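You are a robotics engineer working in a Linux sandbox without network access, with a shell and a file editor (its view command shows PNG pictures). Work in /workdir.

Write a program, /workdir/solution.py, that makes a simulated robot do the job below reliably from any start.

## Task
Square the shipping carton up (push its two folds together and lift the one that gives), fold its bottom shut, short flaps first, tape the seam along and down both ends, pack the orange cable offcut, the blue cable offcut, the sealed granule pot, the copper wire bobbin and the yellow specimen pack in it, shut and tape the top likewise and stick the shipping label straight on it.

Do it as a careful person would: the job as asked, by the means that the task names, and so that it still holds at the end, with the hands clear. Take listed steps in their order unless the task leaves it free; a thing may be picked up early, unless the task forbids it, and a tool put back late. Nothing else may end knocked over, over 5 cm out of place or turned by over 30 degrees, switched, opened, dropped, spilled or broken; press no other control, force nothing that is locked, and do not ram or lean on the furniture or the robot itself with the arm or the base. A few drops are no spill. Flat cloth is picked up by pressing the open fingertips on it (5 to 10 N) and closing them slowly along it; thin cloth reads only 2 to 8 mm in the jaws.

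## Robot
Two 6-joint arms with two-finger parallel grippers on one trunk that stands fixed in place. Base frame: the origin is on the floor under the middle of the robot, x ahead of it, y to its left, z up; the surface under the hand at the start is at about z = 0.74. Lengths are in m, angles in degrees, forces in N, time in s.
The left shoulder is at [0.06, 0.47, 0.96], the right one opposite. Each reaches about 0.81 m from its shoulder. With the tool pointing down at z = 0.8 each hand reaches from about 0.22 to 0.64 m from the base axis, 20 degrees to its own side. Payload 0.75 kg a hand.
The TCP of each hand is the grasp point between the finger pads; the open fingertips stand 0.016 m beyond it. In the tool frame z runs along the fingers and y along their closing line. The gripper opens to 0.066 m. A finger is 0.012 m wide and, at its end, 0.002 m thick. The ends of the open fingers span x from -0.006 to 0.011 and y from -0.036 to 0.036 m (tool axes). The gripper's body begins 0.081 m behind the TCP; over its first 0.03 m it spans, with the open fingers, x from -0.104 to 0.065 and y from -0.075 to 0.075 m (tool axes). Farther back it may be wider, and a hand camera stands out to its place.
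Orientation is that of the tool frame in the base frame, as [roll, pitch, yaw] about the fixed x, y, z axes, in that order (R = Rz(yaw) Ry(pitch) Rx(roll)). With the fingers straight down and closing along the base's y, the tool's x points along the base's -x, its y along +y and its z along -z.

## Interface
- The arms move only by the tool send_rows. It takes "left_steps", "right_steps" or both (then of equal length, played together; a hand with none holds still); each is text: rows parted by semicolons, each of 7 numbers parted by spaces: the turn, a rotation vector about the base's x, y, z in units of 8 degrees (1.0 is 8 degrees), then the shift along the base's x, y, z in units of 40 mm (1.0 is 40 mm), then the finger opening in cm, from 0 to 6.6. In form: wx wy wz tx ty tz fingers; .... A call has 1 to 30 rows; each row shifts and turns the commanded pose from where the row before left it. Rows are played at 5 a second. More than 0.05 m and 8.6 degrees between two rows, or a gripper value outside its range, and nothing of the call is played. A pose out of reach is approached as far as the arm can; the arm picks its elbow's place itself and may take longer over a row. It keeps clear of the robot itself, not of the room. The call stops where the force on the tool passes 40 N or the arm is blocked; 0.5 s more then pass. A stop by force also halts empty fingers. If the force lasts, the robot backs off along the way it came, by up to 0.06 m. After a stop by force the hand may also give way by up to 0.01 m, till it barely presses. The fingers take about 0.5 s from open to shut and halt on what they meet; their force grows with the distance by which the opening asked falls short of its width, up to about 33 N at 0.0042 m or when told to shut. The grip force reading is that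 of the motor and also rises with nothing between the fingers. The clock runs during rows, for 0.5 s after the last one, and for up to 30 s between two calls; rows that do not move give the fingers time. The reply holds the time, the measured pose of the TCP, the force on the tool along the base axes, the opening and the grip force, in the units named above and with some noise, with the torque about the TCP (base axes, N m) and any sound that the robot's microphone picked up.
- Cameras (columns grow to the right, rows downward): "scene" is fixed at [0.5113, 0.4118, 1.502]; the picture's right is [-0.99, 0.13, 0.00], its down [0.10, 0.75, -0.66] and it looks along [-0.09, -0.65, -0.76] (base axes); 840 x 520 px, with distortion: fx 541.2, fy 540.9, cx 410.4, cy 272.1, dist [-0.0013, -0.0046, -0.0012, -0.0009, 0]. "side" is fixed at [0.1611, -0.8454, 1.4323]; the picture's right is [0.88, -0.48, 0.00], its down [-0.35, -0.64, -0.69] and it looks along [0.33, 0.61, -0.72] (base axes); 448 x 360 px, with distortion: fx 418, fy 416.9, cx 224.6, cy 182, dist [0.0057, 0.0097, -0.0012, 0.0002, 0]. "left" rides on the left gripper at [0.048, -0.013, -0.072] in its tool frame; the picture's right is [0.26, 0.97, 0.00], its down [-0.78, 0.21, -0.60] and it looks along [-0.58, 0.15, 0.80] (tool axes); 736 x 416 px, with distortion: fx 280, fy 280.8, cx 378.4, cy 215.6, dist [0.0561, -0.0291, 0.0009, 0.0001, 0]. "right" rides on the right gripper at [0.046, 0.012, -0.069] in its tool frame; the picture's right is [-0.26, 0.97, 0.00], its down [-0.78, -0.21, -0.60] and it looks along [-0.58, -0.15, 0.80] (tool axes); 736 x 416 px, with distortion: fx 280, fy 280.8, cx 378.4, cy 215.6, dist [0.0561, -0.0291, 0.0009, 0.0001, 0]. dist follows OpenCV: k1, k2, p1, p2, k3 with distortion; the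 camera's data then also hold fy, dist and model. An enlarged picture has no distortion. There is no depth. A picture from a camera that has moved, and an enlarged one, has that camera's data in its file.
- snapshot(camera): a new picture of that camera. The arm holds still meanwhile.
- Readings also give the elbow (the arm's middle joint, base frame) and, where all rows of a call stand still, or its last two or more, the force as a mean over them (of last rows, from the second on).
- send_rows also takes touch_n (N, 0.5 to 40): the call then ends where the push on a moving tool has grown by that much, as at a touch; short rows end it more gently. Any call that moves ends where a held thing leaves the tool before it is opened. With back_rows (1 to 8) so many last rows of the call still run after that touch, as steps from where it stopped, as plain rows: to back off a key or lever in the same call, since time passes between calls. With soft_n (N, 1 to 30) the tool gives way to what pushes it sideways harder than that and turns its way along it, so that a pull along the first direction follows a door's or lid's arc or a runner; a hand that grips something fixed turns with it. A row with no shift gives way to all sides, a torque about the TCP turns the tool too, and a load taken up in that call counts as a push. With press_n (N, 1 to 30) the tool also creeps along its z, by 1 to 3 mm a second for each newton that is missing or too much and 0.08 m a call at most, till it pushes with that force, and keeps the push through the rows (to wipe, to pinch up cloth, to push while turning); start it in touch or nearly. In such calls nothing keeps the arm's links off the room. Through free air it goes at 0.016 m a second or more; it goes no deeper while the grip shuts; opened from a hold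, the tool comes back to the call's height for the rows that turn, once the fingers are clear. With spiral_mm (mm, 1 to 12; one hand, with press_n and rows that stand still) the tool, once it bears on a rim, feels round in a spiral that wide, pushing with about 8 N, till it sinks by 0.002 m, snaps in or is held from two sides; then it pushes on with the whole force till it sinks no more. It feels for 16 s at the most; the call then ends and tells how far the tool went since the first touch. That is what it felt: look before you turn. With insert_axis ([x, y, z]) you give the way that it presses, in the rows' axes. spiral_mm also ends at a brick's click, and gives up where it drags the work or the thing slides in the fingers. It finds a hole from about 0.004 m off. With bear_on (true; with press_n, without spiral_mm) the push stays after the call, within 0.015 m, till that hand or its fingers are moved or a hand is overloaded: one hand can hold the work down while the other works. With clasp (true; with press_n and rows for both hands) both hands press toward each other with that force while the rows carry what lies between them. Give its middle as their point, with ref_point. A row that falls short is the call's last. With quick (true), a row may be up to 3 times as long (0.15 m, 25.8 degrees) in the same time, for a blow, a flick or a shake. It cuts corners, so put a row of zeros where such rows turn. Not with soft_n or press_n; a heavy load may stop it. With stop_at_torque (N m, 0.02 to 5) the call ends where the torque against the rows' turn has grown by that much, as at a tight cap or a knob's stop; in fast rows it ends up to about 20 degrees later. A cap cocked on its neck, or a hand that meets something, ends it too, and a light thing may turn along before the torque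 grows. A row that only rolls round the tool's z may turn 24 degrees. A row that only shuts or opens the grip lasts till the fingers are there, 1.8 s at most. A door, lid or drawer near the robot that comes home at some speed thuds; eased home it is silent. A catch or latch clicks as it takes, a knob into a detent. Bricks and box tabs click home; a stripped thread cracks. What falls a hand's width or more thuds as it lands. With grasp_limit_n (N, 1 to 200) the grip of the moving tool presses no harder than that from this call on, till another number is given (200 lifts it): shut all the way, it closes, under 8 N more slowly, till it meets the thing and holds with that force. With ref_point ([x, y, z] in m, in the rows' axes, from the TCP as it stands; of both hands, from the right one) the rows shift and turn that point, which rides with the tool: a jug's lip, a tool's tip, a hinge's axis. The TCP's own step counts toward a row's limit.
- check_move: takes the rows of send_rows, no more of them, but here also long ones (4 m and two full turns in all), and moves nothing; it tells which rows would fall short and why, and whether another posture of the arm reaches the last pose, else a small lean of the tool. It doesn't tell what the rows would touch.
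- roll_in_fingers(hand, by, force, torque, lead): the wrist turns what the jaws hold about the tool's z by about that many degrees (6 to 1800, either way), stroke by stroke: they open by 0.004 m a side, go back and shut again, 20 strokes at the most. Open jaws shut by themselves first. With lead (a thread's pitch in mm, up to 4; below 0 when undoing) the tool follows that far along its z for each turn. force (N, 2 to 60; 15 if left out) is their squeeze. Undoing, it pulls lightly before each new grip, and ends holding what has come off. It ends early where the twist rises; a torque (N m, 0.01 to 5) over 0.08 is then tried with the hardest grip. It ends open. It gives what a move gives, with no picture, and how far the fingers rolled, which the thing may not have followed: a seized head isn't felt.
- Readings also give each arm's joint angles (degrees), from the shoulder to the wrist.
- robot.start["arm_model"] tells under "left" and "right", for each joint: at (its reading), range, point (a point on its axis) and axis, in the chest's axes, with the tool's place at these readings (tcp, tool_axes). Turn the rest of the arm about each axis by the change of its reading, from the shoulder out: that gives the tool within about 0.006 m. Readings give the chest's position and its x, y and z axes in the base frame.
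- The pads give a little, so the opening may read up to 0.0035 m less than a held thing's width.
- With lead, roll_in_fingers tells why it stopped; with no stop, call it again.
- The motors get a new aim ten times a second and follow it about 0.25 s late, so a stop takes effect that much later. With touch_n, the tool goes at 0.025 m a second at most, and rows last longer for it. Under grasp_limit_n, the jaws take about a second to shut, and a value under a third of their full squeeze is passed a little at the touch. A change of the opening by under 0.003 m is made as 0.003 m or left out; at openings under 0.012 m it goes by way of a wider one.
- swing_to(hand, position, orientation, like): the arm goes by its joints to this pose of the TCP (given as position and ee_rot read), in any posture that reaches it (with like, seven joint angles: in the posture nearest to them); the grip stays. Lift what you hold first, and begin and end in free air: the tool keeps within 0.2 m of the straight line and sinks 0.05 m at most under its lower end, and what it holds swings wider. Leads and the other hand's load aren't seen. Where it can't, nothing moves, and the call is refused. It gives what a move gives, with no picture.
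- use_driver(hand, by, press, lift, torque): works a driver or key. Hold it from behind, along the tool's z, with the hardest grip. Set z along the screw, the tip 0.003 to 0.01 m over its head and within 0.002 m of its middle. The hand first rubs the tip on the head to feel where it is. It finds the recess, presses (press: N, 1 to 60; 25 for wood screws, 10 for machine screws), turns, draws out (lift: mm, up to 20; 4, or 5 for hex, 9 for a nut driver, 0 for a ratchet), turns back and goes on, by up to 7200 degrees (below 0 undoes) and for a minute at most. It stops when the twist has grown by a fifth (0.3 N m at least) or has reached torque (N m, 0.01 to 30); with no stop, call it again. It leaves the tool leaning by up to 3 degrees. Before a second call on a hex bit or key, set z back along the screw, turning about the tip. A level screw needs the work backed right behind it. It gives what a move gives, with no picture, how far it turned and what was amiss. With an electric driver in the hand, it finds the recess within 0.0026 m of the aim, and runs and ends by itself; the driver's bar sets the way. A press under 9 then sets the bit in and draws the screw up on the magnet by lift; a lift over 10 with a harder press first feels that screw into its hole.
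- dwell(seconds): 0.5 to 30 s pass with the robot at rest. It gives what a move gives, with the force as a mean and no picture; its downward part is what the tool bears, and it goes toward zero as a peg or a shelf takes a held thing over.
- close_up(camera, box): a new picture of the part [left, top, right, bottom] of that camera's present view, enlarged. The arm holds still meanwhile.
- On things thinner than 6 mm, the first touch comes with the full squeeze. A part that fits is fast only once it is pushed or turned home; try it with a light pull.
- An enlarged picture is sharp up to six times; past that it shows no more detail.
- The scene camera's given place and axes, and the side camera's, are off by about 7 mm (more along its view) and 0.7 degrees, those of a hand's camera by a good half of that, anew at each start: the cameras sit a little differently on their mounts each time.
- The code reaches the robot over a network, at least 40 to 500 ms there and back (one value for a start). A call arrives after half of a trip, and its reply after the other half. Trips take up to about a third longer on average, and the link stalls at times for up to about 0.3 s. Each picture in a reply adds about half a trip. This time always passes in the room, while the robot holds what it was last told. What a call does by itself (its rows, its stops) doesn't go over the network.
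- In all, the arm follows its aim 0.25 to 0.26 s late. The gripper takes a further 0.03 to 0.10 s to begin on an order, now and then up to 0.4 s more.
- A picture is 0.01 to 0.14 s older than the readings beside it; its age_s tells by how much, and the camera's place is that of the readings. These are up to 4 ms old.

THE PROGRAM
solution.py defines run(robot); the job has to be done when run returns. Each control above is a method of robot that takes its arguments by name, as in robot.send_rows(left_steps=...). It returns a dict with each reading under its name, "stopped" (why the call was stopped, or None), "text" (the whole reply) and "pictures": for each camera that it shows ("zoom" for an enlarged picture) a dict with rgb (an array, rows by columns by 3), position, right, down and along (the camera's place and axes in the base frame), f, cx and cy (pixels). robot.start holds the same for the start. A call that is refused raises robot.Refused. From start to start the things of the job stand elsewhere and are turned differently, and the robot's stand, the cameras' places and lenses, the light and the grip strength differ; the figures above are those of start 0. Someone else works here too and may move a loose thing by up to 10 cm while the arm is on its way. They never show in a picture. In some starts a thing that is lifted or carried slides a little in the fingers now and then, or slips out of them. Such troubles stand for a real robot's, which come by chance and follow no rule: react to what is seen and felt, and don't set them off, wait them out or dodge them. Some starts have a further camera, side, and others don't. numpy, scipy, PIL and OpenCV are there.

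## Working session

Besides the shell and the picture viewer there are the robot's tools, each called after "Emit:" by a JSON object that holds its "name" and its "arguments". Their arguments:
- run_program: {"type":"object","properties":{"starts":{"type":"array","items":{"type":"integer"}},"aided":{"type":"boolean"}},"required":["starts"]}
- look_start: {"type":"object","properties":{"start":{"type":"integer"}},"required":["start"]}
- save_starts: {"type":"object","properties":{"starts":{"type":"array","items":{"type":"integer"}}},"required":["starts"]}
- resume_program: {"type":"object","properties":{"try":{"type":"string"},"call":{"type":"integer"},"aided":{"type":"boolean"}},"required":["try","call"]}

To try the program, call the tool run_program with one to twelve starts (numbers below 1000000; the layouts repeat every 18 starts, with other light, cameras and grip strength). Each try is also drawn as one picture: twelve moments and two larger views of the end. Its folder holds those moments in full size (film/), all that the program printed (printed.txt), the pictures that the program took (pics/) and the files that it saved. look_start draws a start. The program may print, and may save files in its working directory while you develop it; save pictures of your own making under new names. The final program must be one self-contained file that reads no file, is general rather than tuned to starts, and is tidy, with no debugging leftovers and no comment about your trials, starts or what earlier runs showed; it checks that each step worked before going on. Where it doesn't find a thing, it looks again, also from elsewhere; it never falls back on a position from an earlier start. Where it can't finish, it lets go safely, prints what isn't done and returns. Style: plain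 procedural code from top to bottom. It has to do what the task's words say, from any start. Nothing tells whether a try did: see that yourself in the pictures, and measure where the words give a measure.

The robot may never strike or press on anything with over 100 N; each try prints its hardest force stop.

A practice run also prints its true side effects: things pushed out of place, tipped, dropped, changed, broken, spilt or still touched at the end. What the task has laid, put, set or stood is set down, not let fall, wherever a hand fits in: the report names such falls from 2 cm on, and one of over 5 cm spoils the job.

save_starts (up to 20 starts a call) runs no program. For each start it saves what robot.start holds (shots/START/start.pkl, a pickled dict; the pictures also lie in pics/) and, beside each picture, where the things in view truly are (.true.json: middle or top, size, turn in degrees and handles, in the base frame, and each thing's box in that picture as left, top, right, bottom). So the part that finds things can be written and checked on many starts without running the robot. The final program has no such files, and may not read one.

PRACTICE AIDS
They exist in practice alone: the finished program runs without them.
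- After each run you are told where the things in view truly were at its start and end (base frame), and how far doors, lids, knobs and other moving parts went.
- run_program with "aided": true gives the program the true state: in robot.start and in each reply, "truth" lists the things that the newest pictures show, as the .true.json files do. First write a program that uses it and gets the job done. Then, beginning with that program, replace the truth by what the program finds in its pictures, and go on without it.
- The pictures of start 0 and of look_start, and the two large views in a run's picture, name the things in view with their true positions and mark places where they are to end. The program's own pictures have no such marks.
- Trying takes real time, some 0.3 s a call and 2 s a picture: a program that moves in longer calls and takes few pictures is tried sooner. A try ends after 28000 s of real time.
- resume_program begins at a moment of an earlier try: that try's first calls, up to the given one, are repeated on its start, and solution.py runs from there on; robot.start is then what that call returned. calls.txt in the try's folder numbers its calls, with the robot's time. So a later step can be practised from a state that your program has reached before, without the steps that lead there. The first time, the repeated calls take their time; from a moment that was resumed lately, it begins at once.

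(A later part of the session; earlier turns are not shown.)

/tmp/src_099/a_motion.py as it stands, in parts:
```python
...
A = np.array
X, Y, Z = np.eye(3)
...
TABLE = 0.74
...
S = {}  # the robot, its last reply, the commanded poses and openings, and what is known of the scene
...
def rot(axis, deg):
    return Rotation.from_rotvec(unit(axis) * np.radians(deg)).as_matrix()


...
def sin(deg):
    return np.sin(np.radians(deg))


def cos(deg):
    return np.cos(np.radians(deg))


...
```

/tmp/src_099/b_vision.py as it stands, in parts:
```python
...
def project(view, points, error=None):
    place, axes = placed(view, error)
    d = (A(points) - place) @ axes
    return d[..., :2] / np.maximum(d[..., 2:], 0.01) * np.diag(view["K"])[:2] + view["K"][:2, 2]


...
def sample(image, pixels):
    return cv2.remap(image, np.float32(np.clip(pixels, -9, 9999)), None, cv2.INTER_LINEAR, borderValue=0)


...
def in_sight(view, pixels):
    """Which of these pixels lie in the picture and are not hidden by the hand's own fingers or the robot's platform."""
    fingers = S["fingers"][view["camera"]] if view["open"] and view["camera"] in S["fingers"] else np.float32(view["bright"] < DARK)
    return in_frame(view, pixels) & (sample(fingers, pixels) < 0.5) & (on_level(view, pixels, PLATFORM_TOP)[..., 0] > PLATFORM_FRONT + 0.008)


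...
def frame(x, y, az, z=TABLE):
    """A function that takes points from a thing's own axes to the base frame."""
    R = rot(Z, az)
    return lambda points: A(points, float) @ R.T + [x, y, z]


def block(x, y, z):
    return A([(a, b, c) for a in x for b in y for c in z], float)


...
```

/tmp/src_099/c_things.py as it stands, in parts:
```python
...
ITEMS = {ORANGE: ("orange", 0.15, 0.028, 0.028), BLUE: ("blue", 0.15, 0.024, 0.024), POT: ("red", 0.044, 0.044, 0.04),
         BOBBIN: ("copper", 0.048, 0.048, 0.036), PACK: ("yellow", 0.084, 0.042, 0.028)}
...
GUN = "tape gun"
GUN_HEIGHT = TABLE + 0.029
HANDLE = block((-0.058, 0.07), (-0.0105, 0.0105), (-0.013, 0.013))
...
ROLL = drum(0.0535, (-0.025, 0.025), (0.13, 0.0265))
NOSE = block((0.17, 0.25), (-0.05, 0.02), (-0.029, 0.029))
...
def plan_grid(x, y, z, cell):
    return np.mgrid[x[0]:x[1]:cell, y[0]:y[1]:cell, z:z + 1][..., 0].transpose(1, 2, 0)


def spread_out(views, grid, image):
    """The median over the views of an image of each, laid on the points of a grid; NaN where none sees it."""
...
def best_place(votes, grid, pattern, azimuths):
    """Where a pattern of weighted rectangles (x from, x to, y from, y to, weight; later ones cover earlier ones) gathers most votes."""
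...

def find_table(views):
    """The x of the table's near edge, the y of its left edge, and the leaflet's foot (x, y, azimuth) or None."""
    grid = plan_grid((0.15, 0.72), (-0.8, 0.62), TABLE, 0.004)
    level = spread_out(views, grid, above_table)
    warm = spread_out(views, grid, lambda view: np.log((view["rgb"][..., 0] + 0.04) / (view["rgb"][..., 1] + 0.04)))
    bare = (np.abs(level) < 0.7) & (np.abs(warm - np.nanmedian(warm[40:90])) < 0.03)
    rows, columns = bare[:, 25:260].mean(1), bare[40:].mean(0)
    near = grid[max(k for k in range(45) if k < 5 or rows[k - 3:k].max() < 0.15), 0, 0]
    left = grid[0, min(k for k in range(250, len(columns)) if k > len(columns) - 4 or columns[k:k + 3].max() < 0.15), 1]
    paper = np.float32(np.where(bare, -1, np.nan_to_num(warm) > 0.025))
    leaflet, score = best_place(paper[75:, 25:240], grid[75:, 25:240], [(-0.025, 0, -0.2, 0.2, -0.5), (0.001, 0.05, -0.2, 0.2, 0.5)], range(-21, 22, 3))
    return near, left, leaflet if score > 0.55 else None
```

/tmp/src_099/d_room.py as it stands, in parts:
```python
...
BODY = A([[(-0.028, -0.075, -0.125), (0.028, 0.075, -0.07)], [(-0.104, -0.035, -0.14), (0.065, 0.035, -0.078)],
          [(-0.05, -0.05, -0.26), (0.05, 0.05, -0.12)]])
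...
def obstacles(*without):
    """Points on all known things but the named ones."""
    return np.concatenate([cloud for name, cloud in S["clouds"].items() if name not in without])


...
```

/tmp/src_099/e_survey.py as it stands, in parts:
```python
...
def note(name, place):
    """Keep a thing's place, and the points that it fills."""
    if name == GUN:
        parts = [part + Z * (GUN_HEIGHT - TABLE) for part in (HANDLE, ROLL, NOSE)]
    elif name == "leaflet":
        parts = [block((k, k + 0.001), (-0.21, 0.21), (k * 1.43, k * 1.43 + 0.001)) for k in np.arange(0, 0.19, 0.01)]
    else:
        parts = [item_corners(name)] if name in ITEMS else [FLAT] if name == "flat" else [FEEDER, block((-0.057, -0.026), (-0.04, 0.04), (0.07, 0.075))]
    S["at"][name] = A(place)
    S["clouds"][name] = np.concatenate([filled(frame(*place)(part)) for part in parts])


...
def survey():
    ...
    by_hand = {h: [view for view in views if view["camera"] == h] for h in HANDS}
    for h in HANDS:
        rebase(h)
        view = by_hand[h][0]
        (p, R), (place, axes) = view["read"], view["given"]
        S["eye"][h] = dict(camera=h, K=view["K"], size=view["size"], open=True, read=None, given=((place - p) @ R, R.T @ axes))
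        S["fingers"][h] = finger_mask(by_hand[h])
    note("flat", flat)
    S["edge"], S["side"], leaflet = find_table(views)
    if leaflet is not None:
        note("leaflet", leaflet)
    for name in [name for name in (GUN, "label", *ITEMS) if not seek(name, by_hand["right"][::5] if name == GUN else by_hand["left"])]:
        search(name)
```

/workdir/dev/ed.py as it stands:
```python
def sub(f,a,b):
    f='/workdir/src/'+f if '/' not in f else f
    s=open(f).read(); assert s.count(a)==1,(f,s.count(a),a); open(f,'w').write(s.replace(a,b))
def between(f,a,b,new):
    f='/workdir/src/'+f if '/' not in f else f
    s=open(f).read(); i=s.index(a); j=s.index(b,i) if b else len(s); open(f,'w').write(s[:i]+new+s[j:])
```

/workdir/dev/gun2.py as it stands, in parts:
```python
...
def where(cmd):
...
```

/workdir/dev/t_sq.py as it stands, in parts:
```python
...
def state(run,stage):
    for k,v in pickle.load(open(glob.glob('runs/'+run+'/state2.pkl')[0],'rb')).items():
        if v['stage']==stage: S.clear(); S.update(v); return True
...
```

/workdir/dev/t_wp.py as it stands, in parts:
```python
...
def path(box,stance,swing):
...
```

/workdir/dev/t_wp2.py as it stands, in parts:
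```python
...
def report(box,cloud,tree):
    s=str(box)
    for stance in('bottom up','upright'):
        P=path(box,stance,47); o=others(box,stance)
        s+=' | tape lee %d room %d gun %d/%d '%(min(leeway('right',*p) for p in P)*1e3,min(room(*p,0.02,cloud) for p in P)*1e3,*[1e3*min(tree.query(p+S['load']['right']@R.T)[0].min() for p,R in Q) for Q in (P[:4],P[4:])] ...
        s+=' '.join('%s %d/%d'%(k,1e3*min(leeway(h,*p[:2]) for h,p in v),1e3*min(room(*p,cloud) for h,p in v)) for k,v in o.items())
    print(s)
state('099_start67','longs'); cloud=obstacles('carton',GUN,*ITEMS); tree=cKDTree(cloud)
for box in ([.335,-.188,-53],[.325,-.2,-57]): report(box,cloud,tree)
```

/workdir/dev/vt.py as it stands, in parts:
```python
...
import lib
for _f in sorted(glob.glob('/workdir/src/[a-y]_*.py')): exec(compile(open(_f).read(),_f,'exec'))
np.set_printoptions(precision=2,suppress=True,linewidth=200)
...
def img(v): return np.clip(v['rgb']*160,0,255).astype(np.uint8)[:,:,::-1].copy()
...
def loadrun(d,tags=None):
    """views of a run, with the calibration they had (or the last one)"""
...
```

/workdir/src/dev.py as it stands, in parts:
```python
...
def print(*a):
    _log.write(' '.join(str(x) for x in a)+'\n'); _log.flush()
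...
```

```bash
cd /workdir && grep "edge" runs/10[67]_*/log.txt; cat src/b_vision.py | head -90; sed -n 60,95p src/c_things.py
```

```text
runs/106_start58/log.txt:  edge 0.210 leaflet None
runs/106_start64/log.txt:  edge 0.178 leaflet None
runs/106_start66/log.txt:  edge 0.206 leaflet None
runs/106_start67/log.txt:  edge 0.182 leaflet [ 0.514 -0.332  3.   ]
runs/107_start100/log.txt:  edge 0.186 leaflet None
runs/107_start103/log.txt:  edge 0.186 leaflet None
runs/107_start105/log.txt:  edge 0.258 leaflet None
runs/107_start107/log.txt:  edge 0.250 leaflet None
runs/107_start108/log.txt:  edge 0.258 leaflet None
runs/107_start111/log.txt:  edge 0.254 leaflet None
runs/107_start114/log.txt:  edge 0.250 leaflet None
runs/107_start117/log.txt:  edge 0.206 leaflet None


# ---------------------------------------------------------------- pictures

# hue from, hue to, strength from, strength to, least brightness; all against the grey of the table
COLOURS = {"card": (42, 95, 0.14, 0.55, 0.25), "yellow": (76, 100, 0.42, 9, 0.2), "tape": (48, 75, 0.5, 9, 0.2),
           "orange": (20, 48, 0.36, 9, 0.3), "copper": (25, 55, 0.4, 9, 0.1), "red": (-12, 17, 0.25, 9, 0.2),
           "blue": (200, 260, 0.25, 9, 0.15)}
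DARK = 0.36
MARGIN = 8
PLATFORM_FRONT, PLATFORM_TOP = 0.17, 0.833


def view_of(camera, picture):
    """A picture without its distortion, with the camera's data and, for a hand's camera, that hand's reading."""
    K = A([[picture["f"], 0, picture["cx"]], [0, picture.get("fy", picture["f"]), picture["cy"]], [0, 0, 1]])
    size = picture["rgb"].shape[1::-1]
    maps = cv2.initUndistortRectifyMap(K, A(picture.get("dist", np.zeros(5)), float), None, K, size, cv2.CV_32FC1)
    rgb = cv2.remap(np.ascontiguousarray(picture["rgb"], np.float32), *maps, cv2.INTER_LINEAR, borderMode=cv2.BORDER_REPLICATE)
    view = dict(camera=camera, K=K, size=A(size), given=(A(picture["position"]), A([picture[k] for k in ("right", "down", "along")]).T),
                read=reading(camera) if camera in HANDS else None)
    rgb = cv2.GaussianBlur(rgb, (0, 0), 0.7)
    if camera not in S["grey"]:
        S["grey"][camera] = table_grey(view, rgb)
    view["rgb"] = rgb / S["grey"][camera]
    red, green, blue = np.log(view["rgb"] + 0.04).transpose(2, 0, 1)
    burnt = (rgb[..., :2].min(2) > 246) & (green > blue)  # where red and green are overexposed, only a trace of a warm colour is left
    red, blue = np.where(burnt, (green + 0.03, blue - np.clip(0.3 - green + blue, 0, 1.2 * (green - blue))), (red, blue))
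    view.update(hue=np.degrees(np.arctan2(green - blue, red - green)), strength=np.hypot(red - green, green - blue),
                bright=view["rgb"].max(2), white=np.minimum(green, blue) / 0.3, dull=-np.minimum(green, blue) / 0.3)
    view["open"] = camera in HANDS and opening(camera) > OPEN - 0.004
    return view


def table_grey(view, rgb):
    spots = np.mgrid[0.25:0.62:0.004, -0.7:0.3:0.004, TABLE:TABLE + 1].reshape(3, -1).T
    colours = sample(rgb, project(view, spots)[None])[0]
    steps = np.abs(np.diff(np.log(colours + 5), axis=1))
    return np.median(colours[(steps.max(1) < 0.17) & (colours[:, 1] > 65)], 0).astype(np.float32)


def look(camera):
    return view_of(camera, S["robot"].snapshot(camera=camera)["pictures"][camera])


def placed(view, error=None):
    """The true place and axes of the camera that took a picture."""
    if not view["read"]:
        return view["given"]
    error = S["error"][view["camera"]] if error is None else error
    if view.get("known", (None,))[0] != error.tobytes():
        (p, R), (place, axes) = view["read"], view["given"]
        q, Q = bent(view["camera"], p, R, error[:6], error[6:9])
        view["known"] = error.tobytes(), (q + Q @ R.T @ (place - p + axes @ error[9:12]), Q @ R.T @ axes @ turned(error[12:]))
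    return view["known"][1]


def project(view, points, error=None):
    place, axes = placed(view, error)
    d = (A(points) - place) @ axes
    return d[..., :2] / np.maximum(d[..., 2:], 0.01) * np.diag(view["K"])[:2] + view["K"][:2, 2]


def on_level(view, pixels, z):
    """Where the rays through these pixels meet the height z."""
    place, axes = placed(view)
    flat = (A(pixels, float) - view["K"][:2, 2]) / np.diag(view["K"])[:2]
    rays = flat @ axes[:, :2].T + axes[:, 2]
    return place + rays * (z - place[2]) / np.minimum(rays[..., 2:], -0.02)


def sample(image, pixels):
    return cv2.remap(image, np.float32(np.clip(pixels, -9, 9999)), None, cv2.INTER_LINEAR, borderValue=0)


def in_frame(view, pixels):
    return ((pixels > MARGIN) & (pixels < view["size"] - MARGIN)).all(-1)


def in_sight(view, pixels):
    """Which of these pixels lie in the picture and are not hidden by the hand's own fingers or the robot's platform."""
    fingers = S["fingers"][view["camera"]] if view["open"] and view["camera"] in S["fingers"] else np.float32(view["bright"] < DARK)
    return in_frame(view, pixels) & (sample(fingers, pixels) < 0.5) & (on_level(view, pixels, PLATFORM_TOP)[..., 0] > PLATFORM_FRONT + 0.008)


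def ramp(value, at, width):
    return np.clip((value - at) / width + 0.5, 0, 1)


def likeness(view, colour):
LABEL = (0.114, 0.076, TABLE + 0.075)
FEEDER = block((-0.026, 0.084), (-0.059, 0.059), (0, 0.075))
# the tape gun's own axes: from the middle of its handle, x toward the nose, y toward the roll, z along the roll's axis
GUN = "tape gun"
GUN_HEIGHT = TABLE + 0.029
HANDLE = block((-0.058, 0.07), (-0.0105, 0.0105), (-0.013, 0.013))
HUB = drum(0.0365, (0.027,), (0.13, 0.0265))
ROLL = drum(0.0535, (-0.025, 0.025), (0.13, 0.0265))
NOSE = block((0.17, 0.25), (-0.05, 0.02), (-0.029, 0.029))
ROLLER, ROLLER_RADIUS = A([0.234, -0.0335, 0]), 0.012
BAND = np.concatenate([drum(ROLLER_RADIUS, (-0.025, 0.025), ROLLER[:2]), block((0.183,), (0.03,), (-0.025, 0.025))])  # the tape from the roll to the roller


def plan_grid(x, y, z, cell):
    return np.mgrid[x[0]:x[1]:cell, y[0]:y[1]:cell, z:z + 1][..., 0].transpose(1, 2, 0)


def spread_out(views, grid, image):
    """The median over the views of an image of each, laid on the points of a grid; NaN where none sees it."""
    layers = []
    for view in views:
        pixels, (place, axes) = project(view, grid), placed(view)
        seen = in_sight(view, pixels) & ((grid - place) @ axes[:, 2] > 0.04) & (place[2] - grid[..., 2] > 0.4 * np.linalg.norm(grid - place, axis=2))
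        layers.append(np.ma.masked_array(sample(np.float32(image(view)), pixels), ~seen))
    return np.float32(np.ma.median(np.ma.stack(layers), 0).filled(np.nan))


def votes_for(views, colour, grid):
    """For each point of a grid: 1 where the views show the colour, -1 where they show another, 0 where none can tell."""
    return np.nan_to_num(2 * spread_out(views, grid, lambda view: likeness(view, colour)) - 1)


def best_place(votes, grid, pattern, azimuths):
    """Where a pattern of weighted rectangles (x from, x to, y from, y to, weight; later ones cover earlier ones) gathers most votes."""
    cell, best = grid[1, 0, 0] - grid[0, 0, 0], (-9,)
    half = int(np.abs(A(pattern)[:, :4]).max() * 1.42 / cell) + 1
```

```bash
cd /workdir && ls -d runs/*_start13 runs/*_start31 runs/*_start49 runs/*_start67 runs/*_start85 runs/*_start103; python3 - <<'E'
exec(open('dev/vt.py').read())
rows=[]
for r in ('107_start103','106_start67','099_start66'):
    V=loadrun(r,['survey'])[:12]
    grid = plan_grid((0.15, 0.72), (-0.8, 0.62), TABLE, 0.004)
    level = spread_out(V, grid, above_table)
    warm = spread_out(V, grid, lambda view: np.log((view["rgb"][..., 0] + 0.04) / (view["rgb"][..., 1] + 0.04)))
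    bare = (np.abs(level) < 0.7) & (np.abs(warm - np.nanmedian(warm[40:90])) < 0.03)
    paper = np.float32(np.where(bare, -1, np.nan_to_num(warm) > 0.025))
    print(r,best_place(paper[75:, 25:240], grid[75:, 25:240], [(-0.025, 0, -0.2, 0.2, -0.5), (0.001, 0.05, -0.2, 0.2, 0.5)], range(-21, 22, 3)))
    P=cv2.cvtColor(np.uint8(127+127*paper[::-1,::-1]),cv2.COLOR_GRAY2BGR)
    rows.append(np.hstack([cv2.resize(x,(440,240)) for x in (P,img(V[0]),img(V[4]))]))
cv2.imwrite('/tmp/m.png',np.vstack(rows))
E
```

```text
runs/045_start31
runs/047_start31
runs/048_start31
runs/049_start31
runs/050_start31
runs/051_start31
runs/053_start31
runs/055_start31
runs/080_start13
runs/093_start67
runs/099_start67
runs/106_start67
runs/107_start103
107_start103 (array([ 0.52, -0.33,  0.  ]), np.float32(0.54761904))
106_start67 (array([ 0.51, -0.33,  3.  ]), np.float32(0.80406207))
099_start66 (array([ 0.63, -0.13,  0.  ]), np.float32(0.44949496))ls: cannot access 'runs/*_start49': No such file or directory
ls: cannot access 'runs/*_start85': No such file or directory
```

View /tmp/m.png

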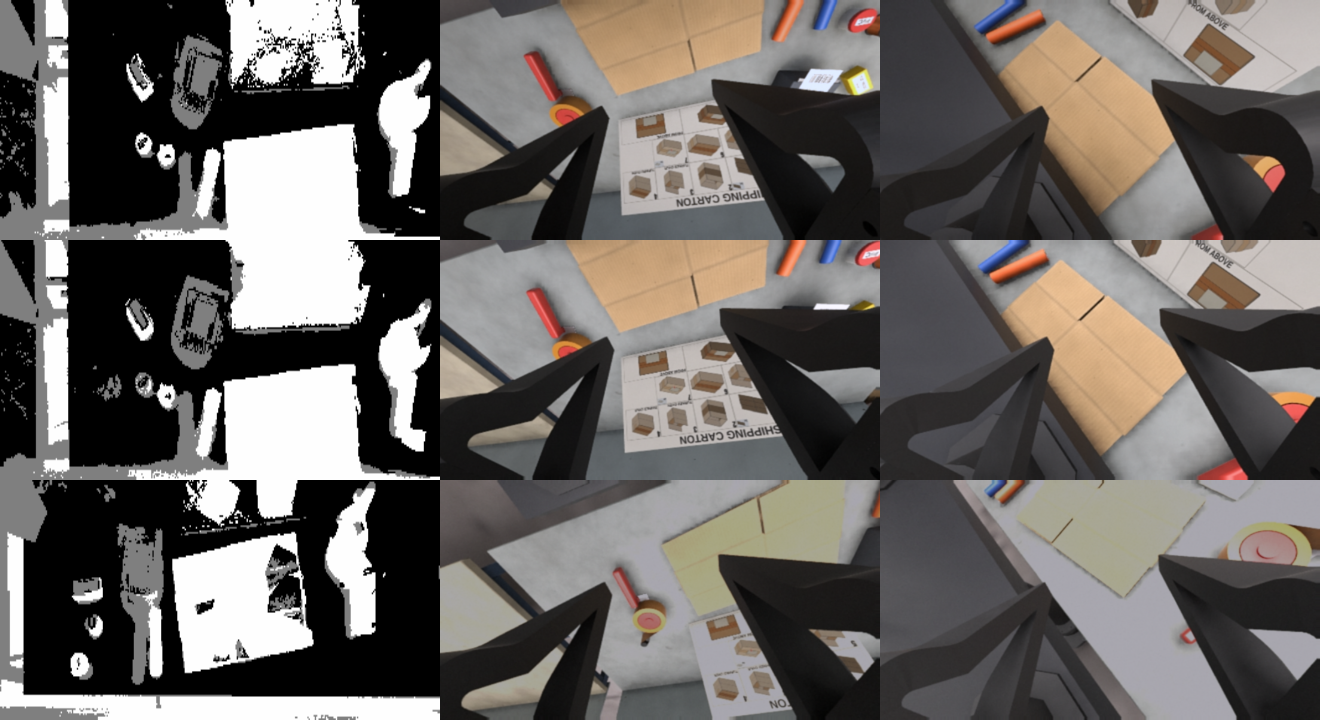

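```bash
cd /workdir && cat > dev/t_leaf.py <<'E'
exec(open('dev/vt.py').read())
import warnings; warnings.simplefilter('ignore')
R=sorted(glob.glob('runs/10[67]_*')+glob.glob('runs/099_*')+glob.glob('runs/093_*')+glob.glob('runs/080_*'),key=lambda d:int(d.split('start')[1])%18)
D={}
for d in R:
    try: V=loadrun(os.path.basename(d)+'/..'*0,['survey'])[:12]
    except Exception as e: print(d,e); continue
    if len(V)<12: continue
    grid = plan_grid((0.15, 0.72), (-0.8, 0.62), TABLE, 0.004)
    level = spread_out(V, grid, above_table)
    warm = spread_out(V, grid, lambda view: np.log((view["rgb"][..., 0] + 0.04) / (view["rgb"][..., 1] + 0.04)))
    D[d]=level,warm
pickle.dump(D,open('/tmp/leaf.pkl','wb'))
E
time python3 dev/t_leaf.py; cat > dev/t_leaf2.py <<'E'
exec(open('dev/vt.py').read())
D=pickle.load(open('/tmp/leaf.pkl','rb')); grid = plan_grid((0.15, 0.72), (-0.8, 0.62), TABLE, 0.004)
for d,(level,warm) in D.items():
    bare = (np.abs(level) < 0.7) & (np.abs(warm - np.nanmedian(warm[40:90])) < 0.03)
    paper = np.float32(np.where(bare, -1, np.nan_to_num(warm) > 0.025)); o=[]
    for p in (paper,cv2.morphologyEx(paper,cv2.MORPH_CLOSE,np.ones((9,25)))):
        x,s=best_place(p[75:, 25:240], grid[75:, 25:240], [(-0.025, 0, -0.2, 0.2, -0.5), (0.001, 0.05, -0.2, 0.2, 0.5)], range(-21, 22, 3)); o.append('%s %.2f'%(x,s))
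    print(int(d.split('start')[1])%18,d[5:],*o)
E
python3 dev/t_leaf2.py
```

```text
0 107_start108 [ 0.72 -0.3   0.  ] 0.50 [ 0.72 -0.3   0.  ] 0.50
0 093_start54 [ 0.72 -0.3   0.  ] 0.50 [ 0.72 -0.3   0.  ] 0.49
0 080_start0 [ 0.72 -0.29  0.  ] 0.50 [ 0.72 -0.29  0.  ] 0.50
1 099_start73 [ 0.72 -0.07  0.  ] 0.50 [ 0.72 -0.07  0.  ] 0.50
1 080_start1 [ 0.72 -0.11  0.  ] 0.48 [ 0.7  -0.25 -6.  ] 0.48
2 099_start74 [ 0.72 -0.41  0.  ] 0.50 [ 0.72 -0.41  0.  ] 0.50
2 080_start2 [ 0.72 -0.41  0.  ] 0.50 [ 0.72 -0.41  0.  ] 0.50
3 107_start111 [ 0.72 -0.25  0.  ] 0.50 [ 0.72 -0.25  0.  ] 0.50
3 093_start57 [ 0.72 -0.25  0.  ] 0.49 [ 0.72 -0.26  0.  ] 0.48
4 106_start58 [ 0.72 -0.5   0.  ] 0.50 [ 0.72 -0.5   0.  ] 0.50
4 099_start58 [ 0.72 -0.5   0.  ] 0.50 [ 0.72 -0.5   0.  ] 0.50
4 093_start58 [ 0.72 -0.5   0.  ] 0.50 [ 0.72 -0.5   0.  ] 0.50
5 099_start77 [ 0.7  -0.44  6.  ] 0.45 [ 0.66 -0.19  0.  ] 0.48
5 080_start5 [ 0.68 -0.18  0.  ] 0.83 [ 0.67 -0.19  0.  ] 0.90
6 107_start114 [ 0.71 -0.22  0.  ] 0.48 [ 0.71 -0.19  0.  ] 0.49
6 093_start60 [ 0.71 -0.28  0.  ] 0.48 [ 0.71 -0.26  0.  ] 0.48
7 099_start79 [ 0.72 -0.5   0.  ] 0.50 [ 0.72 -0.5   0.  ] 0.50
8 099_start80 [ 0.72 -0.5   0.  ] 0.50 [ 0.72 -0.5   0.  ] 0.50
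8 080_start8 [ 0.72 -0.5   0.  ] 0.50 [ 0.72 -0.5   0.  ] 0.50
9 107_start117 [ 0.72 -0.1   0.  ] 0.47 [ 0.69 -0.5   9.  ] 0.52
9 093_start63 [ 0.7 -0.5  9. ] 0.50 [ 0.68 -0.43 12.  ] 0.68
10 107_start100 [ 0.72 -0.5   0.  ] 0.50 [ 0.72 -0.5   0.  ] 0.50
10 106_start64 [ 0.72 -0.5   0.  ] 0.50 [ 0.72 -0.5   0.  ] 0.50
10 099_start64 [ 0.72 -0.5   0.  ] 0.50 [ 0.72 -0.5   0.  ] 0.50
10 093_start64 [ 0.72 -0.5   0.  ] 0.50 [ 0.72 -0.5   0.  ] 0.50
11 099_start65 [ 0.72 -0.5   0.  ] 0.50 [ 0.72 -0.5   0.  ] 0.50
11 093_start65 [ 0.72 -0.5   0.  ] 0.50 [ 0.72 -0.5   0.  ] 0.50
12 106_start66 [ 0.63 -0.18 -3.  ] 0.42 [ 0.61 -0.14  9.  ] 0.50
12 099_start66 [ 0.63 -0.13  0.  ] 0.45 [ 0.61 -0.14  9.  ] 0.52
12 093_start66 [ 0.63 -0.18  0.  ] 0.46 [ 0.61 -0.14  9.  ] 0.51
13 107_start103 [ 0.52 -0.33  0.  ] 0.55 [ 0.5  -0.33  3.  ] 0.83
13 106_start67 [ 0.51 -0.33  3.  ] 0.80 [ 0.5  -0.34  3.  ] 0.85
13 099_start67 [ 0.51 -0.34  3.  ] 0.80 [ 0.5  -0.35  3.  ] 0.86
13 093_start67 [ 0.51 -0.33  3.  ] 0.78 [ 0.5  -0.36  3.  ] 0.87
13 080_start13 [  0.68  -0.15 -15.  ] 0.51 [ 0.5  -0.32  3.  ] 0.69
14 099_start86 [ 0.72 -0.5   0.  ] 0.50 [ 0.72 -0.5   0.  ] 0.50
15 107_start105 [ 0.72 -0.5   0.  ] 0.50 [ 0.72 -0.5   0.  ] 0.50
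15 093_start69 [ 0.72 -0.5   0.  ] 0.50 [ 0.72 -0.5   0.  ] 0.50
16 099_start70 [ 0.72 -0.41  0.  ] 0.50 [ 0.72 -0.41  0.  ] 0.50
16 093_start70 [ 0.72 -0.42  0.  ] 0.50 [ 0.72 -0.42  0.  ] 0.50
17 107_start107 [ 0.72 -0.32  0.  ] 0.50 [ 0.72 -0.32  0.  ] 0.50
17 093_start71 [ 0.72 -0.3   0.  ] 0.50 [ 0.46 -0.34  6.  ] 0.51
real	0m40.533s
user	0m34.692s
sys	0m1.589s
```

```bash
cd /workdir && cat > dev/t_leaf3.py <<'E'
exec(open('dev/vt.py').read())
import warnings; warnings.simplefilter('ignore')
def find_leaflet(views):
    """The foot (x, y, azimuth) of the leaning leaflet, from the plane on which the views agree about its print; or None."""
    sheet = plan_grid((0.02, 0.13), (-0.3, 0.3), 0, 0.003)
    sheet[..., 2] = LEAFLET_SLOPE * sheet[..., 0]
    prints = [np.float32(np.clip(cv2.GaussianBlur(view["white"], (0, 0), 3) - cv2.GaussianBlur(view["white"], (0, 0), 9), -0.4, 0.4)) for view in views]
    best = (0,)
    for x, az in product(np.arange(0.45, 0.68, 0.007), range(-15, 16, 3)):
        grid = frame(x, -0.3, az)(sheet)
        layers = A([sample(image, project(view, grid)) * in_sight(view, project(view, grid)) for view, image in zip(views, prints)])
        agreed = (layers.sum(0) ** 2 - (layers ** 2).sum(0)).mean(0)
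        best = max(best, (agreed.sum() / (layers ** 2).mean(1).sum(), x, az))
    return best
LEAFLET_SLOPE=1.43
for d in sys.argv[1:]:
    V=loadrun(d,['survey'])[:12]; t=time.time()
    print(int(d.split('start')[1])%18,d,A(find_leaflet(V)),A(find_leaflet(V[:6])),'%.1f'%(time.time()-t))
E
python3 dev/t_leaf3.py 107_start103 106_start67 080_start13 099_start66 107_start117 093_start71 107_start100 099_start77
```

```text
13 107_start103 [2.36 0.49 3.  ] [1.21 0.5  3.  ] 5.5
13 106_start67 [2.17 0.49 3.  ] [1.07 0.49 3.  ] 5.9
13 080_start13 [2.34 0.49 3.  ] [1.1  0.49 6.  ] 5.9
12 099_start66 [1.46 0.61 6.  ] [0.82 0.6  0.  ] 5.4
9 107_start117 [ 1.43  0.63 12.  ] [0.9  0.64 9.  ] 5.4
17 093_start71 [ 0.56  0.52 15.  ] [  0.56   0.67 -15.  ] 5.1
10 107_start100 [  0.72   0.67 -15.  ] [  0.57   0.67 -15.  ] 5.1
5 099_start77 [1.79 0.65 0.  ] [0.99 0.65 3.  ] 5.6
```

```bash
cd /workdir && cat > dev/t_leaf4.py <<'E'
exec(open('dev/t_leaf3.py').read().split("for d in sys")[0])
for d,y in (('107_start103',-0.33),('106_start67',-0.33),('080_start13',-0.33)):
    views=loadrun(d,['survey'])[:12]
    prints = [np.float32(np.clip(cv2.GaussianBlur(view["white"], (0, 0), 2) - cv2.GaussianBlur(view["white"], (0, 0), 7), -0.4, 0.4)) for view in views]
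    R=[]
    for x,ang in product(np.arange(0.47,0.54,0.004),range(45,76,3)):
        s=plan_grid((0.01,0.3),(-0.2,0.2),0,0.003); s[...,2]=s[...,0]*sin(ang); s[...,0]*=cos(ang)
        grid=frame(x,y,2)(s)
        layers = A([sample(image, project(view, grid)) * in_sight(view, project(view, grid)) for view, image in zip(views, prints)])
        R.append(((layers.sum(0) ** 2 - (layers ** 2).sum(0)).sum()/(layers**2).sum(),x,ang))
    print(d,A(sorted(R)[::-1][:4]).round(3).tolist())
    _,x,ang=max(R); s=plan_grid((-0.03,0.36),(-0.25,0.25),0,0.001); s[...,2]=s[...,0]*sin(ang); s[...,0]*=cos(ang); grid=frame(x,y,2)(s)
    cv2.imwrite('/tmp/m.png',np.hstack([cv2.remap(img(views[k]),np.float32(project(views[k],grid)),None,cv2.INTER_LINEAR)[::-1,::-1] for k in (0,5,9)]))
E
python3 dev/t_leaf4.py
```

```text
107_start103 [[3.018, 0.502, 60.0], [2.793, 0.506, 63.0], [2.79, 0.498, 57.0], [2.666, 0.506, 60.0]]
106_start67 [[2.738, 0.502, 60.0], [2.616, 0.506, 60.0], [2.586, 0.498, 57.0], [2.539, 0.506, 63.0]]
080_start13 [[2.887, 0.502, 60.0], [2.828, 0.498, 60.0], [2.759, 0.506, 63.0], [2.622, 0.494, 57.0]]
```

View /tmp/m.png

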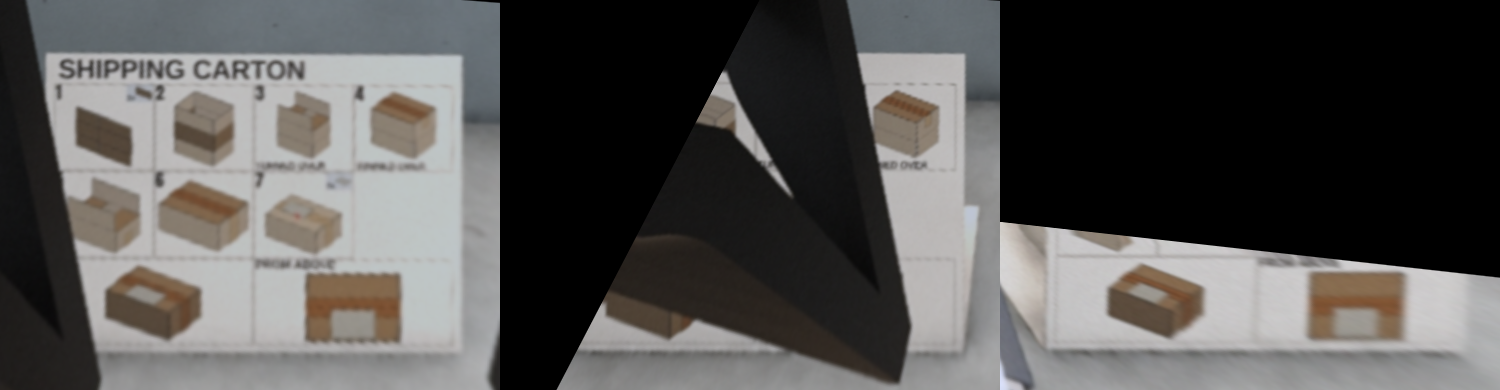

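```bash
cd /workdir && python3 - <<'E'
exec(open('dev/ed.py').read())
between('c_things.py','def find_table(views):',None,'''def find_table(views):
    """The x of the table's near edge and the y of its left edge."""
    grid = plan_grid((0.15, 0.72), (-0.8, 0.62), TABLE, 0.004)
    level = spread_out(views, grid, above_table)
    warm = spread_out(views, grid, lambda view: np.log((view["rgb"][..., 0] + 0.04) / (view["rgb"][..., 1] + 0.04)))
    bare = (np.abs(level) < 0.7) & (np.abs(warm - np.nanmedian(warm[40:90])) < 0.03)
    rows, columns = bare[:, 25:260].mean(1), bare[40:].mean(0)
    near = grid[max(k for k in range(45) if k < 5 or rows[k - 3:k].max() < 0.15), 0, 0]
    return near, grid[0, min(k for k in range(250, len(columns)) if k > len(columns) - 4 or columns[k:k + 3].max() < 0.15), 1]


def leaflet_sheet(half_width, cell):
    """Points on the leaning leaflet, from the middle of its foot."""
    return plan_grid((0.008, 0.305), (-half_width, half_width), 0, cell) @ rot(Y, 60)


def find_leaflet(views):
    """The leaflet's foot (x, y, azimuth), from the plane on which the views agree about its print; None if it does not stand near."""
    prints = [np.float32(np.clip(cv2.GaussianBlur(view["white"], (0, 0), 3) - cv2.GaussianBlur(view["white"], (0, 0), 9), -0.4, 0.4)) for view in views]
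    sheet, best = leaflet_sheet(0.36, 0.006), (1.2, None)
    for x, az in product(np.arange(0.45, 0.68, 0.007), range(-16, 17, 4)):
        grid = frame(x, -0.3, az)(sheet)
        layers = A([sample(image, pixels) * in_sight(view, pixels) for view, image in zip(views, prints) for pixels in [project(view, grid)]])
        agreed = np.convolve((layers.sum(0) ** 2 - (layers ** 2).sum(0)).sum(0), np.ones(60), "same") / (layers ** 2).sum()
        best = max(best, (agreed.max(), np.r_[grid[0, agreed.argmax(), :2] - 0.004 * X[:2], az]), key=lambda tried: tried[0])
    return best[1]
''')
sub('e_survey.py','''    if name == GUN:
        parts = [part + Z * (GUN_HEIGHT - TABLE) for part in (HANDLE, ROLL, NOSE)]
    elif name == "leaflet":
        parts = [block((k, k + 0.001), (-0.21, 0.21), (k * 1.43, k * 1.43 + 0.001)) for k in np.arange(0, 0.19, 0.01)]
    else:
''','''    if name == GUN:
        parts = [part + Z * (GUN_HEIGHT - TABLE) for part in (HANDLE, ROLL, NOSE)]
    else:
''')
sub('e_survey.py','''    S["edge"], S["side"], leaflet = find_table(views)
    if leaflet is not None:
        note("leaflet", leaflet)
''','''    (S["edge"], S["side"]), leaflet = find_table(views), find_leaflet(views)
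    if leaflet is not None:
        S["at"]["leaflet"], S["clouds"]["leaflet"] = leaflet, frame(*leaflet)(leaflet_sheet(0.225, 0.012)).reshape(-1, 3)
''')
E
sed -n 30,58p src/c_things.py; cat > dev/t_leaf5.py <<'E'
exec(open('dev/vt.py').read().replace('exec(compile(open(_f).read(),','exec(compile(open(_f).read().replace("(1.2, None)","(0,None)").replace("    return best[1]\\n","    S[\'best\']=best; return best[1]\\n"),'))
import warnings; warnings.simplefilter('ignore')
R=sorted(glob.glob('runs/10[67]_*')+glob.glob('runs/099_*')+glob.glob('runs/080_*'),key=lambda d:int(d.split('start')[1])%18)
for d in R:
    V=loadrun(os.path.basename(d),['survey'])[:12]; t=time.time()
    if len(V)<12: continue
    x=find_leaflet(V); print(int(d.split('start')[1])%18,d[5:],x.round(3).tolist(),'%.2f  %.1fs'%(S['best'][0],time.time()-t))
E
python3 dev/t_leaf5.py
```

```text
def finger_mask(views):
    """The pixels that a hand's open fingers hide."""
    dark = np.uint8(np.sort([view["bright"] for view in views], 0)[-2] < 0.5)
    return np.float32(cv2.dilate(cv2.morphologyEx(dark, cv2.MORPH_OPEN, np.ones((3, 3))), np.ones((9, 9))))


def calibrate(views, flat):
    """Find the errors of both arms and cameras, and the flat carton's pose, from pictures of it."""
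    first = {h: next(view for view in views if view["camera"] == h) for h in HANDS}
    corners = {h: finger_corners([view for view in views if view["camera"] == h]) for h in HANDS}

    def errors(x):
        return {"left": x[3:18], "right": x[18:]}

    def corner_misses(x):
        on_hand = {h: np.r_[np.zeros(9), errors(x)[h][9:]] for h in HANDS}
        return np.ravel([project(first[h], first[h]["read"][0] + FINGER_CORNERS @ first[h]["read"][1].T, on_hand[h]) - corners[h] for h in HANDS]) / 2

    x, sd, agree = fit(views, flat_shape, np.r_[flat, np.zeros(30)], np.r_[0.05, 0.05, 10, ERROR_SPREAD, ERROR_SPREAD],
                      (45, 35, 25, 18, 12, 8, 5, 3), errors, corner_misses)
    return x[:3], errors(x), agree


# ---------------------------------------------------------------- finding things

ORANGE, BLUE, POT, BOBBIN, PACK = "orange cable offcut", "blue cable offcut", "sealed granule pot", "copper wire bobbin", "yellow specimen pack"
# colour, length, width, height
ITEMS = {ORANGE: ("orange", 0.15, 0.028, 0.028), BLUE: ("blue", 0.15, 0.024, 0.024), POT: ("red", 0.044, 0.044, 0.04),
         BOBBIN: ("copper", 0.048, 0.048, 0.036), PACK: ("yellow", 0.084, 0.042, 0.028)}
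0 107_start108 [0.469, -0.139, 8.0] 0.48  2.1s
0 080_start0 [0.457, -0.12, 0.0] 0.52  2.1s
1 099_start73 [0.699, -0.215, -16.0] 0.93  2.1s
1 080_start1 [0.71, -0.174, -16.0] 1.00  2.0s
2 099_start74 [0.352, -0.641, -16.0] 0.41  2.3s
2 080_start2 [0.526, -0.126, 16.0] 0.42  2.2s
3 107_start111 [0.711, -0.125, -12.0] 0.90  2.5s
4 106_start58 [0.691, -0.176, -8.0] 0.86  2.1s
4 099_start58 [0.691, -0.176, -8.0] 0.87  2.2s
5 099_start77 [0.667, -0.18, 0.0] 1.38  2.0s
5 080_start5 [0.667, -0.18, 0.0] 1.19  2.4s
6 107_start114 [0.705, -0.192, -16.0] 0.84  2.0s
7 099_start79 [0.399, -0.12, 16.0] 0.57  2.0s
8 099_start80 [0.71, -0.174, -16.0] 0.62  2.1s
8 080_start8 [0.702, -0.203, -16.0] 0.58  2.3s
9 107_start117 [0.667, -0.399, 12.0] 1.15  2.2s
10 107_start100 [0.711, -0.125, -12.0] 0.48  2.7s
10 106_start64 [0.728, -0.111, -16.0] 0.77  2.1s
10 099_start64 [0.723, -0.128, -16.0] 0.78  2.0s
11 099_start65 [0.428, -0.126, 16.0] 0.48  2.0s
12 106_start66 [0.606, -0.163, 8.0] 1.15  1.9s
12 099_start66 [0.606, -0.163, 8.0] 1.13  2.1s
13 107_start103 [0.499, -0.288, 0.0] 1.92  2.1s
13 106_start67 [0.506, -0.342, 0.0] 1.79  2.1s
13 099_start67 [0.506, -0.342, 0.0] 1.80  2.1s
13 080_start13 [0.499, -0.306, 0.0] 1.94  2.2s
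14 099_start86 [0.717, -0.151, -16.0] 0.76  2.1s
15 107_start105 [0.456, -0.126, 16.0] 0.60  2.1s
16 099_start70 [0.495, -0.121, 8.0] 0.42  2.0s
17 107_start107 [0.73, -0.105, -16.0] 0.50  2.2s
```

```bash
cd /workdir && python3 - <<'E'
exec(open('dev/ed.py').read())
sub('c_things.py','(1.2, None)','(1, None)')
sub('e_survey.py','0.225, 0.012','0.235, 0.012')
between('/workdir/dev/t_wp2.py',"state('099_start67'",None,'''state('099_start67','longs'); S['clouds']['leaflet']=frame(0.502,-0.33,2)(leaflet_sheet(0.235,0.012)).reshape(-1,3); cloud=obstacles('carton',GUN,*ITEMS); tree=cKDTree(cloud)
for box in ([.351,-.164,-47],[.335,-.188,-53],[.325,-.2,-57],[.32,-.2,-59],[.32,-.21,-61],[.32,-.22,-63],[.31,-.21,-60]): report(box,cloud,tree)
for lean in (61,55,50):
  FIRST_LEAN=lean
  for box,st in (([.351,-.164,-47],'bottom up'),([.325,-.2,-57],'upright')):
    p,R=path(box,st,47)[0]; q=(cloud-p)@R; b=np.maximum(BODY[:, :1] - q, q - BODY[:, 1:]).max(2); print(lean,st,p,b.min(1).round(3).tolist(),[q[k].round(3).tolist() for k in b.argmin(1)])
''')
E
python3 dev/t_wp2.py
```

```text
[0.351, -0.164, -47] | tape lee 32 room -17 gun 3/56 hold 10/64 short 39/65 long 20/87 grip 33/53 | tape lee 38 room -30 gun 2/11 hold 31/23 short 40/31 long 38/34 grip 59/27
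[0.335, -0.188, -53] | tape lee 18 room 8 gun 34/52 hold -1/64 short 28/76 long 1/85 grip 44/68 | tape lee 33 room -14 gun 5/7 hold 19/25 short 35/22 long 25/51 grip 67/41
[0.325, -0.2, -57] | tape lee 7 room 27 gun 59/51 hold -6/64 short 24/77 long -8/88 grip 50/77 | tape lee 22 room 5 gun 19/8 hold 13/23 short 32/23 long 12/42 grip 66/47
[0.32, -0.2, -59] | tape lee -2 room 37 gun 71/50 hold -4/68 short 26/77 long -9/87 grip 53/84 | tape lee 11 room 19 gun 30/11 hold 14/23 short 34/20 long 7/41 grip 64/45
[0.32, -0.21, -61] | tape lee -2 room 51 gun 79/54 hold -13/64 short 18/78 long -21/87 grip 54/85 | tape lee 10 room 20 gun 39/15 hold 6/26 short 30/23 long 1/43 grip 64/51
[0.32, -0.22, -63] | tape lee -2 room 58 gun 87/57 hold -21/65 short 10/77 long -32/85 grip 50/88 | tape lee 11 room 15 gun 48/22 hold -1/23 short 22/21 long -9/45 grip 66/54
[0.31, -0.21, -60] | tape lee 0 room 54 gun 83/44 hold -8/65 short 21/74 long -13/86 grip 54/90 | tape lee 14 room 29 gun 44/2 hold 11/15 short 31/20 long -3/43 grip 65/39
61 bottom up [ 0.58 -0.4   0.95] [-0.007, -0.017, 0.002] [[-0.016, -0.068, -0.084], [-0.08, -0.018, -0.106], [-0.052, -0.048, -0.119]]
61 upright [ 0.51 -0.47  0.87] [0.016, 0.005, 0.05] [[-0.036, -0.091, -0.055], [-0.108, -0.03, -0.073], [-0.099, -0.037, -0.07]]
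55 bottom up [ 0.58 -0.39  0.97] [0.001, 0.005, 0.015] [[-0.028, -0.076, -0.071], [-0.077, -0.04, -0.079], [-0.065, -0.061, -0.108]]
55 upright [ 0.51 -0.47  0.89] [0.027, 0.016, 0.053] [[-0.055, -0.095, -0.053], [-0.12, -0.042, -0.062], [-0.103, -0.062, -0.067]]
50 bottom up [ 0.57 -0.39  0.98] [0.013, 0.024, 0.026] [[-0.041, -0.087, -0.072], [-0.072, -0.059, -0.063], [-0.069, -0.076, -0.094]]
50 upright [ 0.5  -0.46  0.9 ] [0.033, 0.028, 0.057] [[-0.056, -0.105, -0.037], [-0.125, -0.063, -0.059], [-0.106, -0.081, -0.063]]
```

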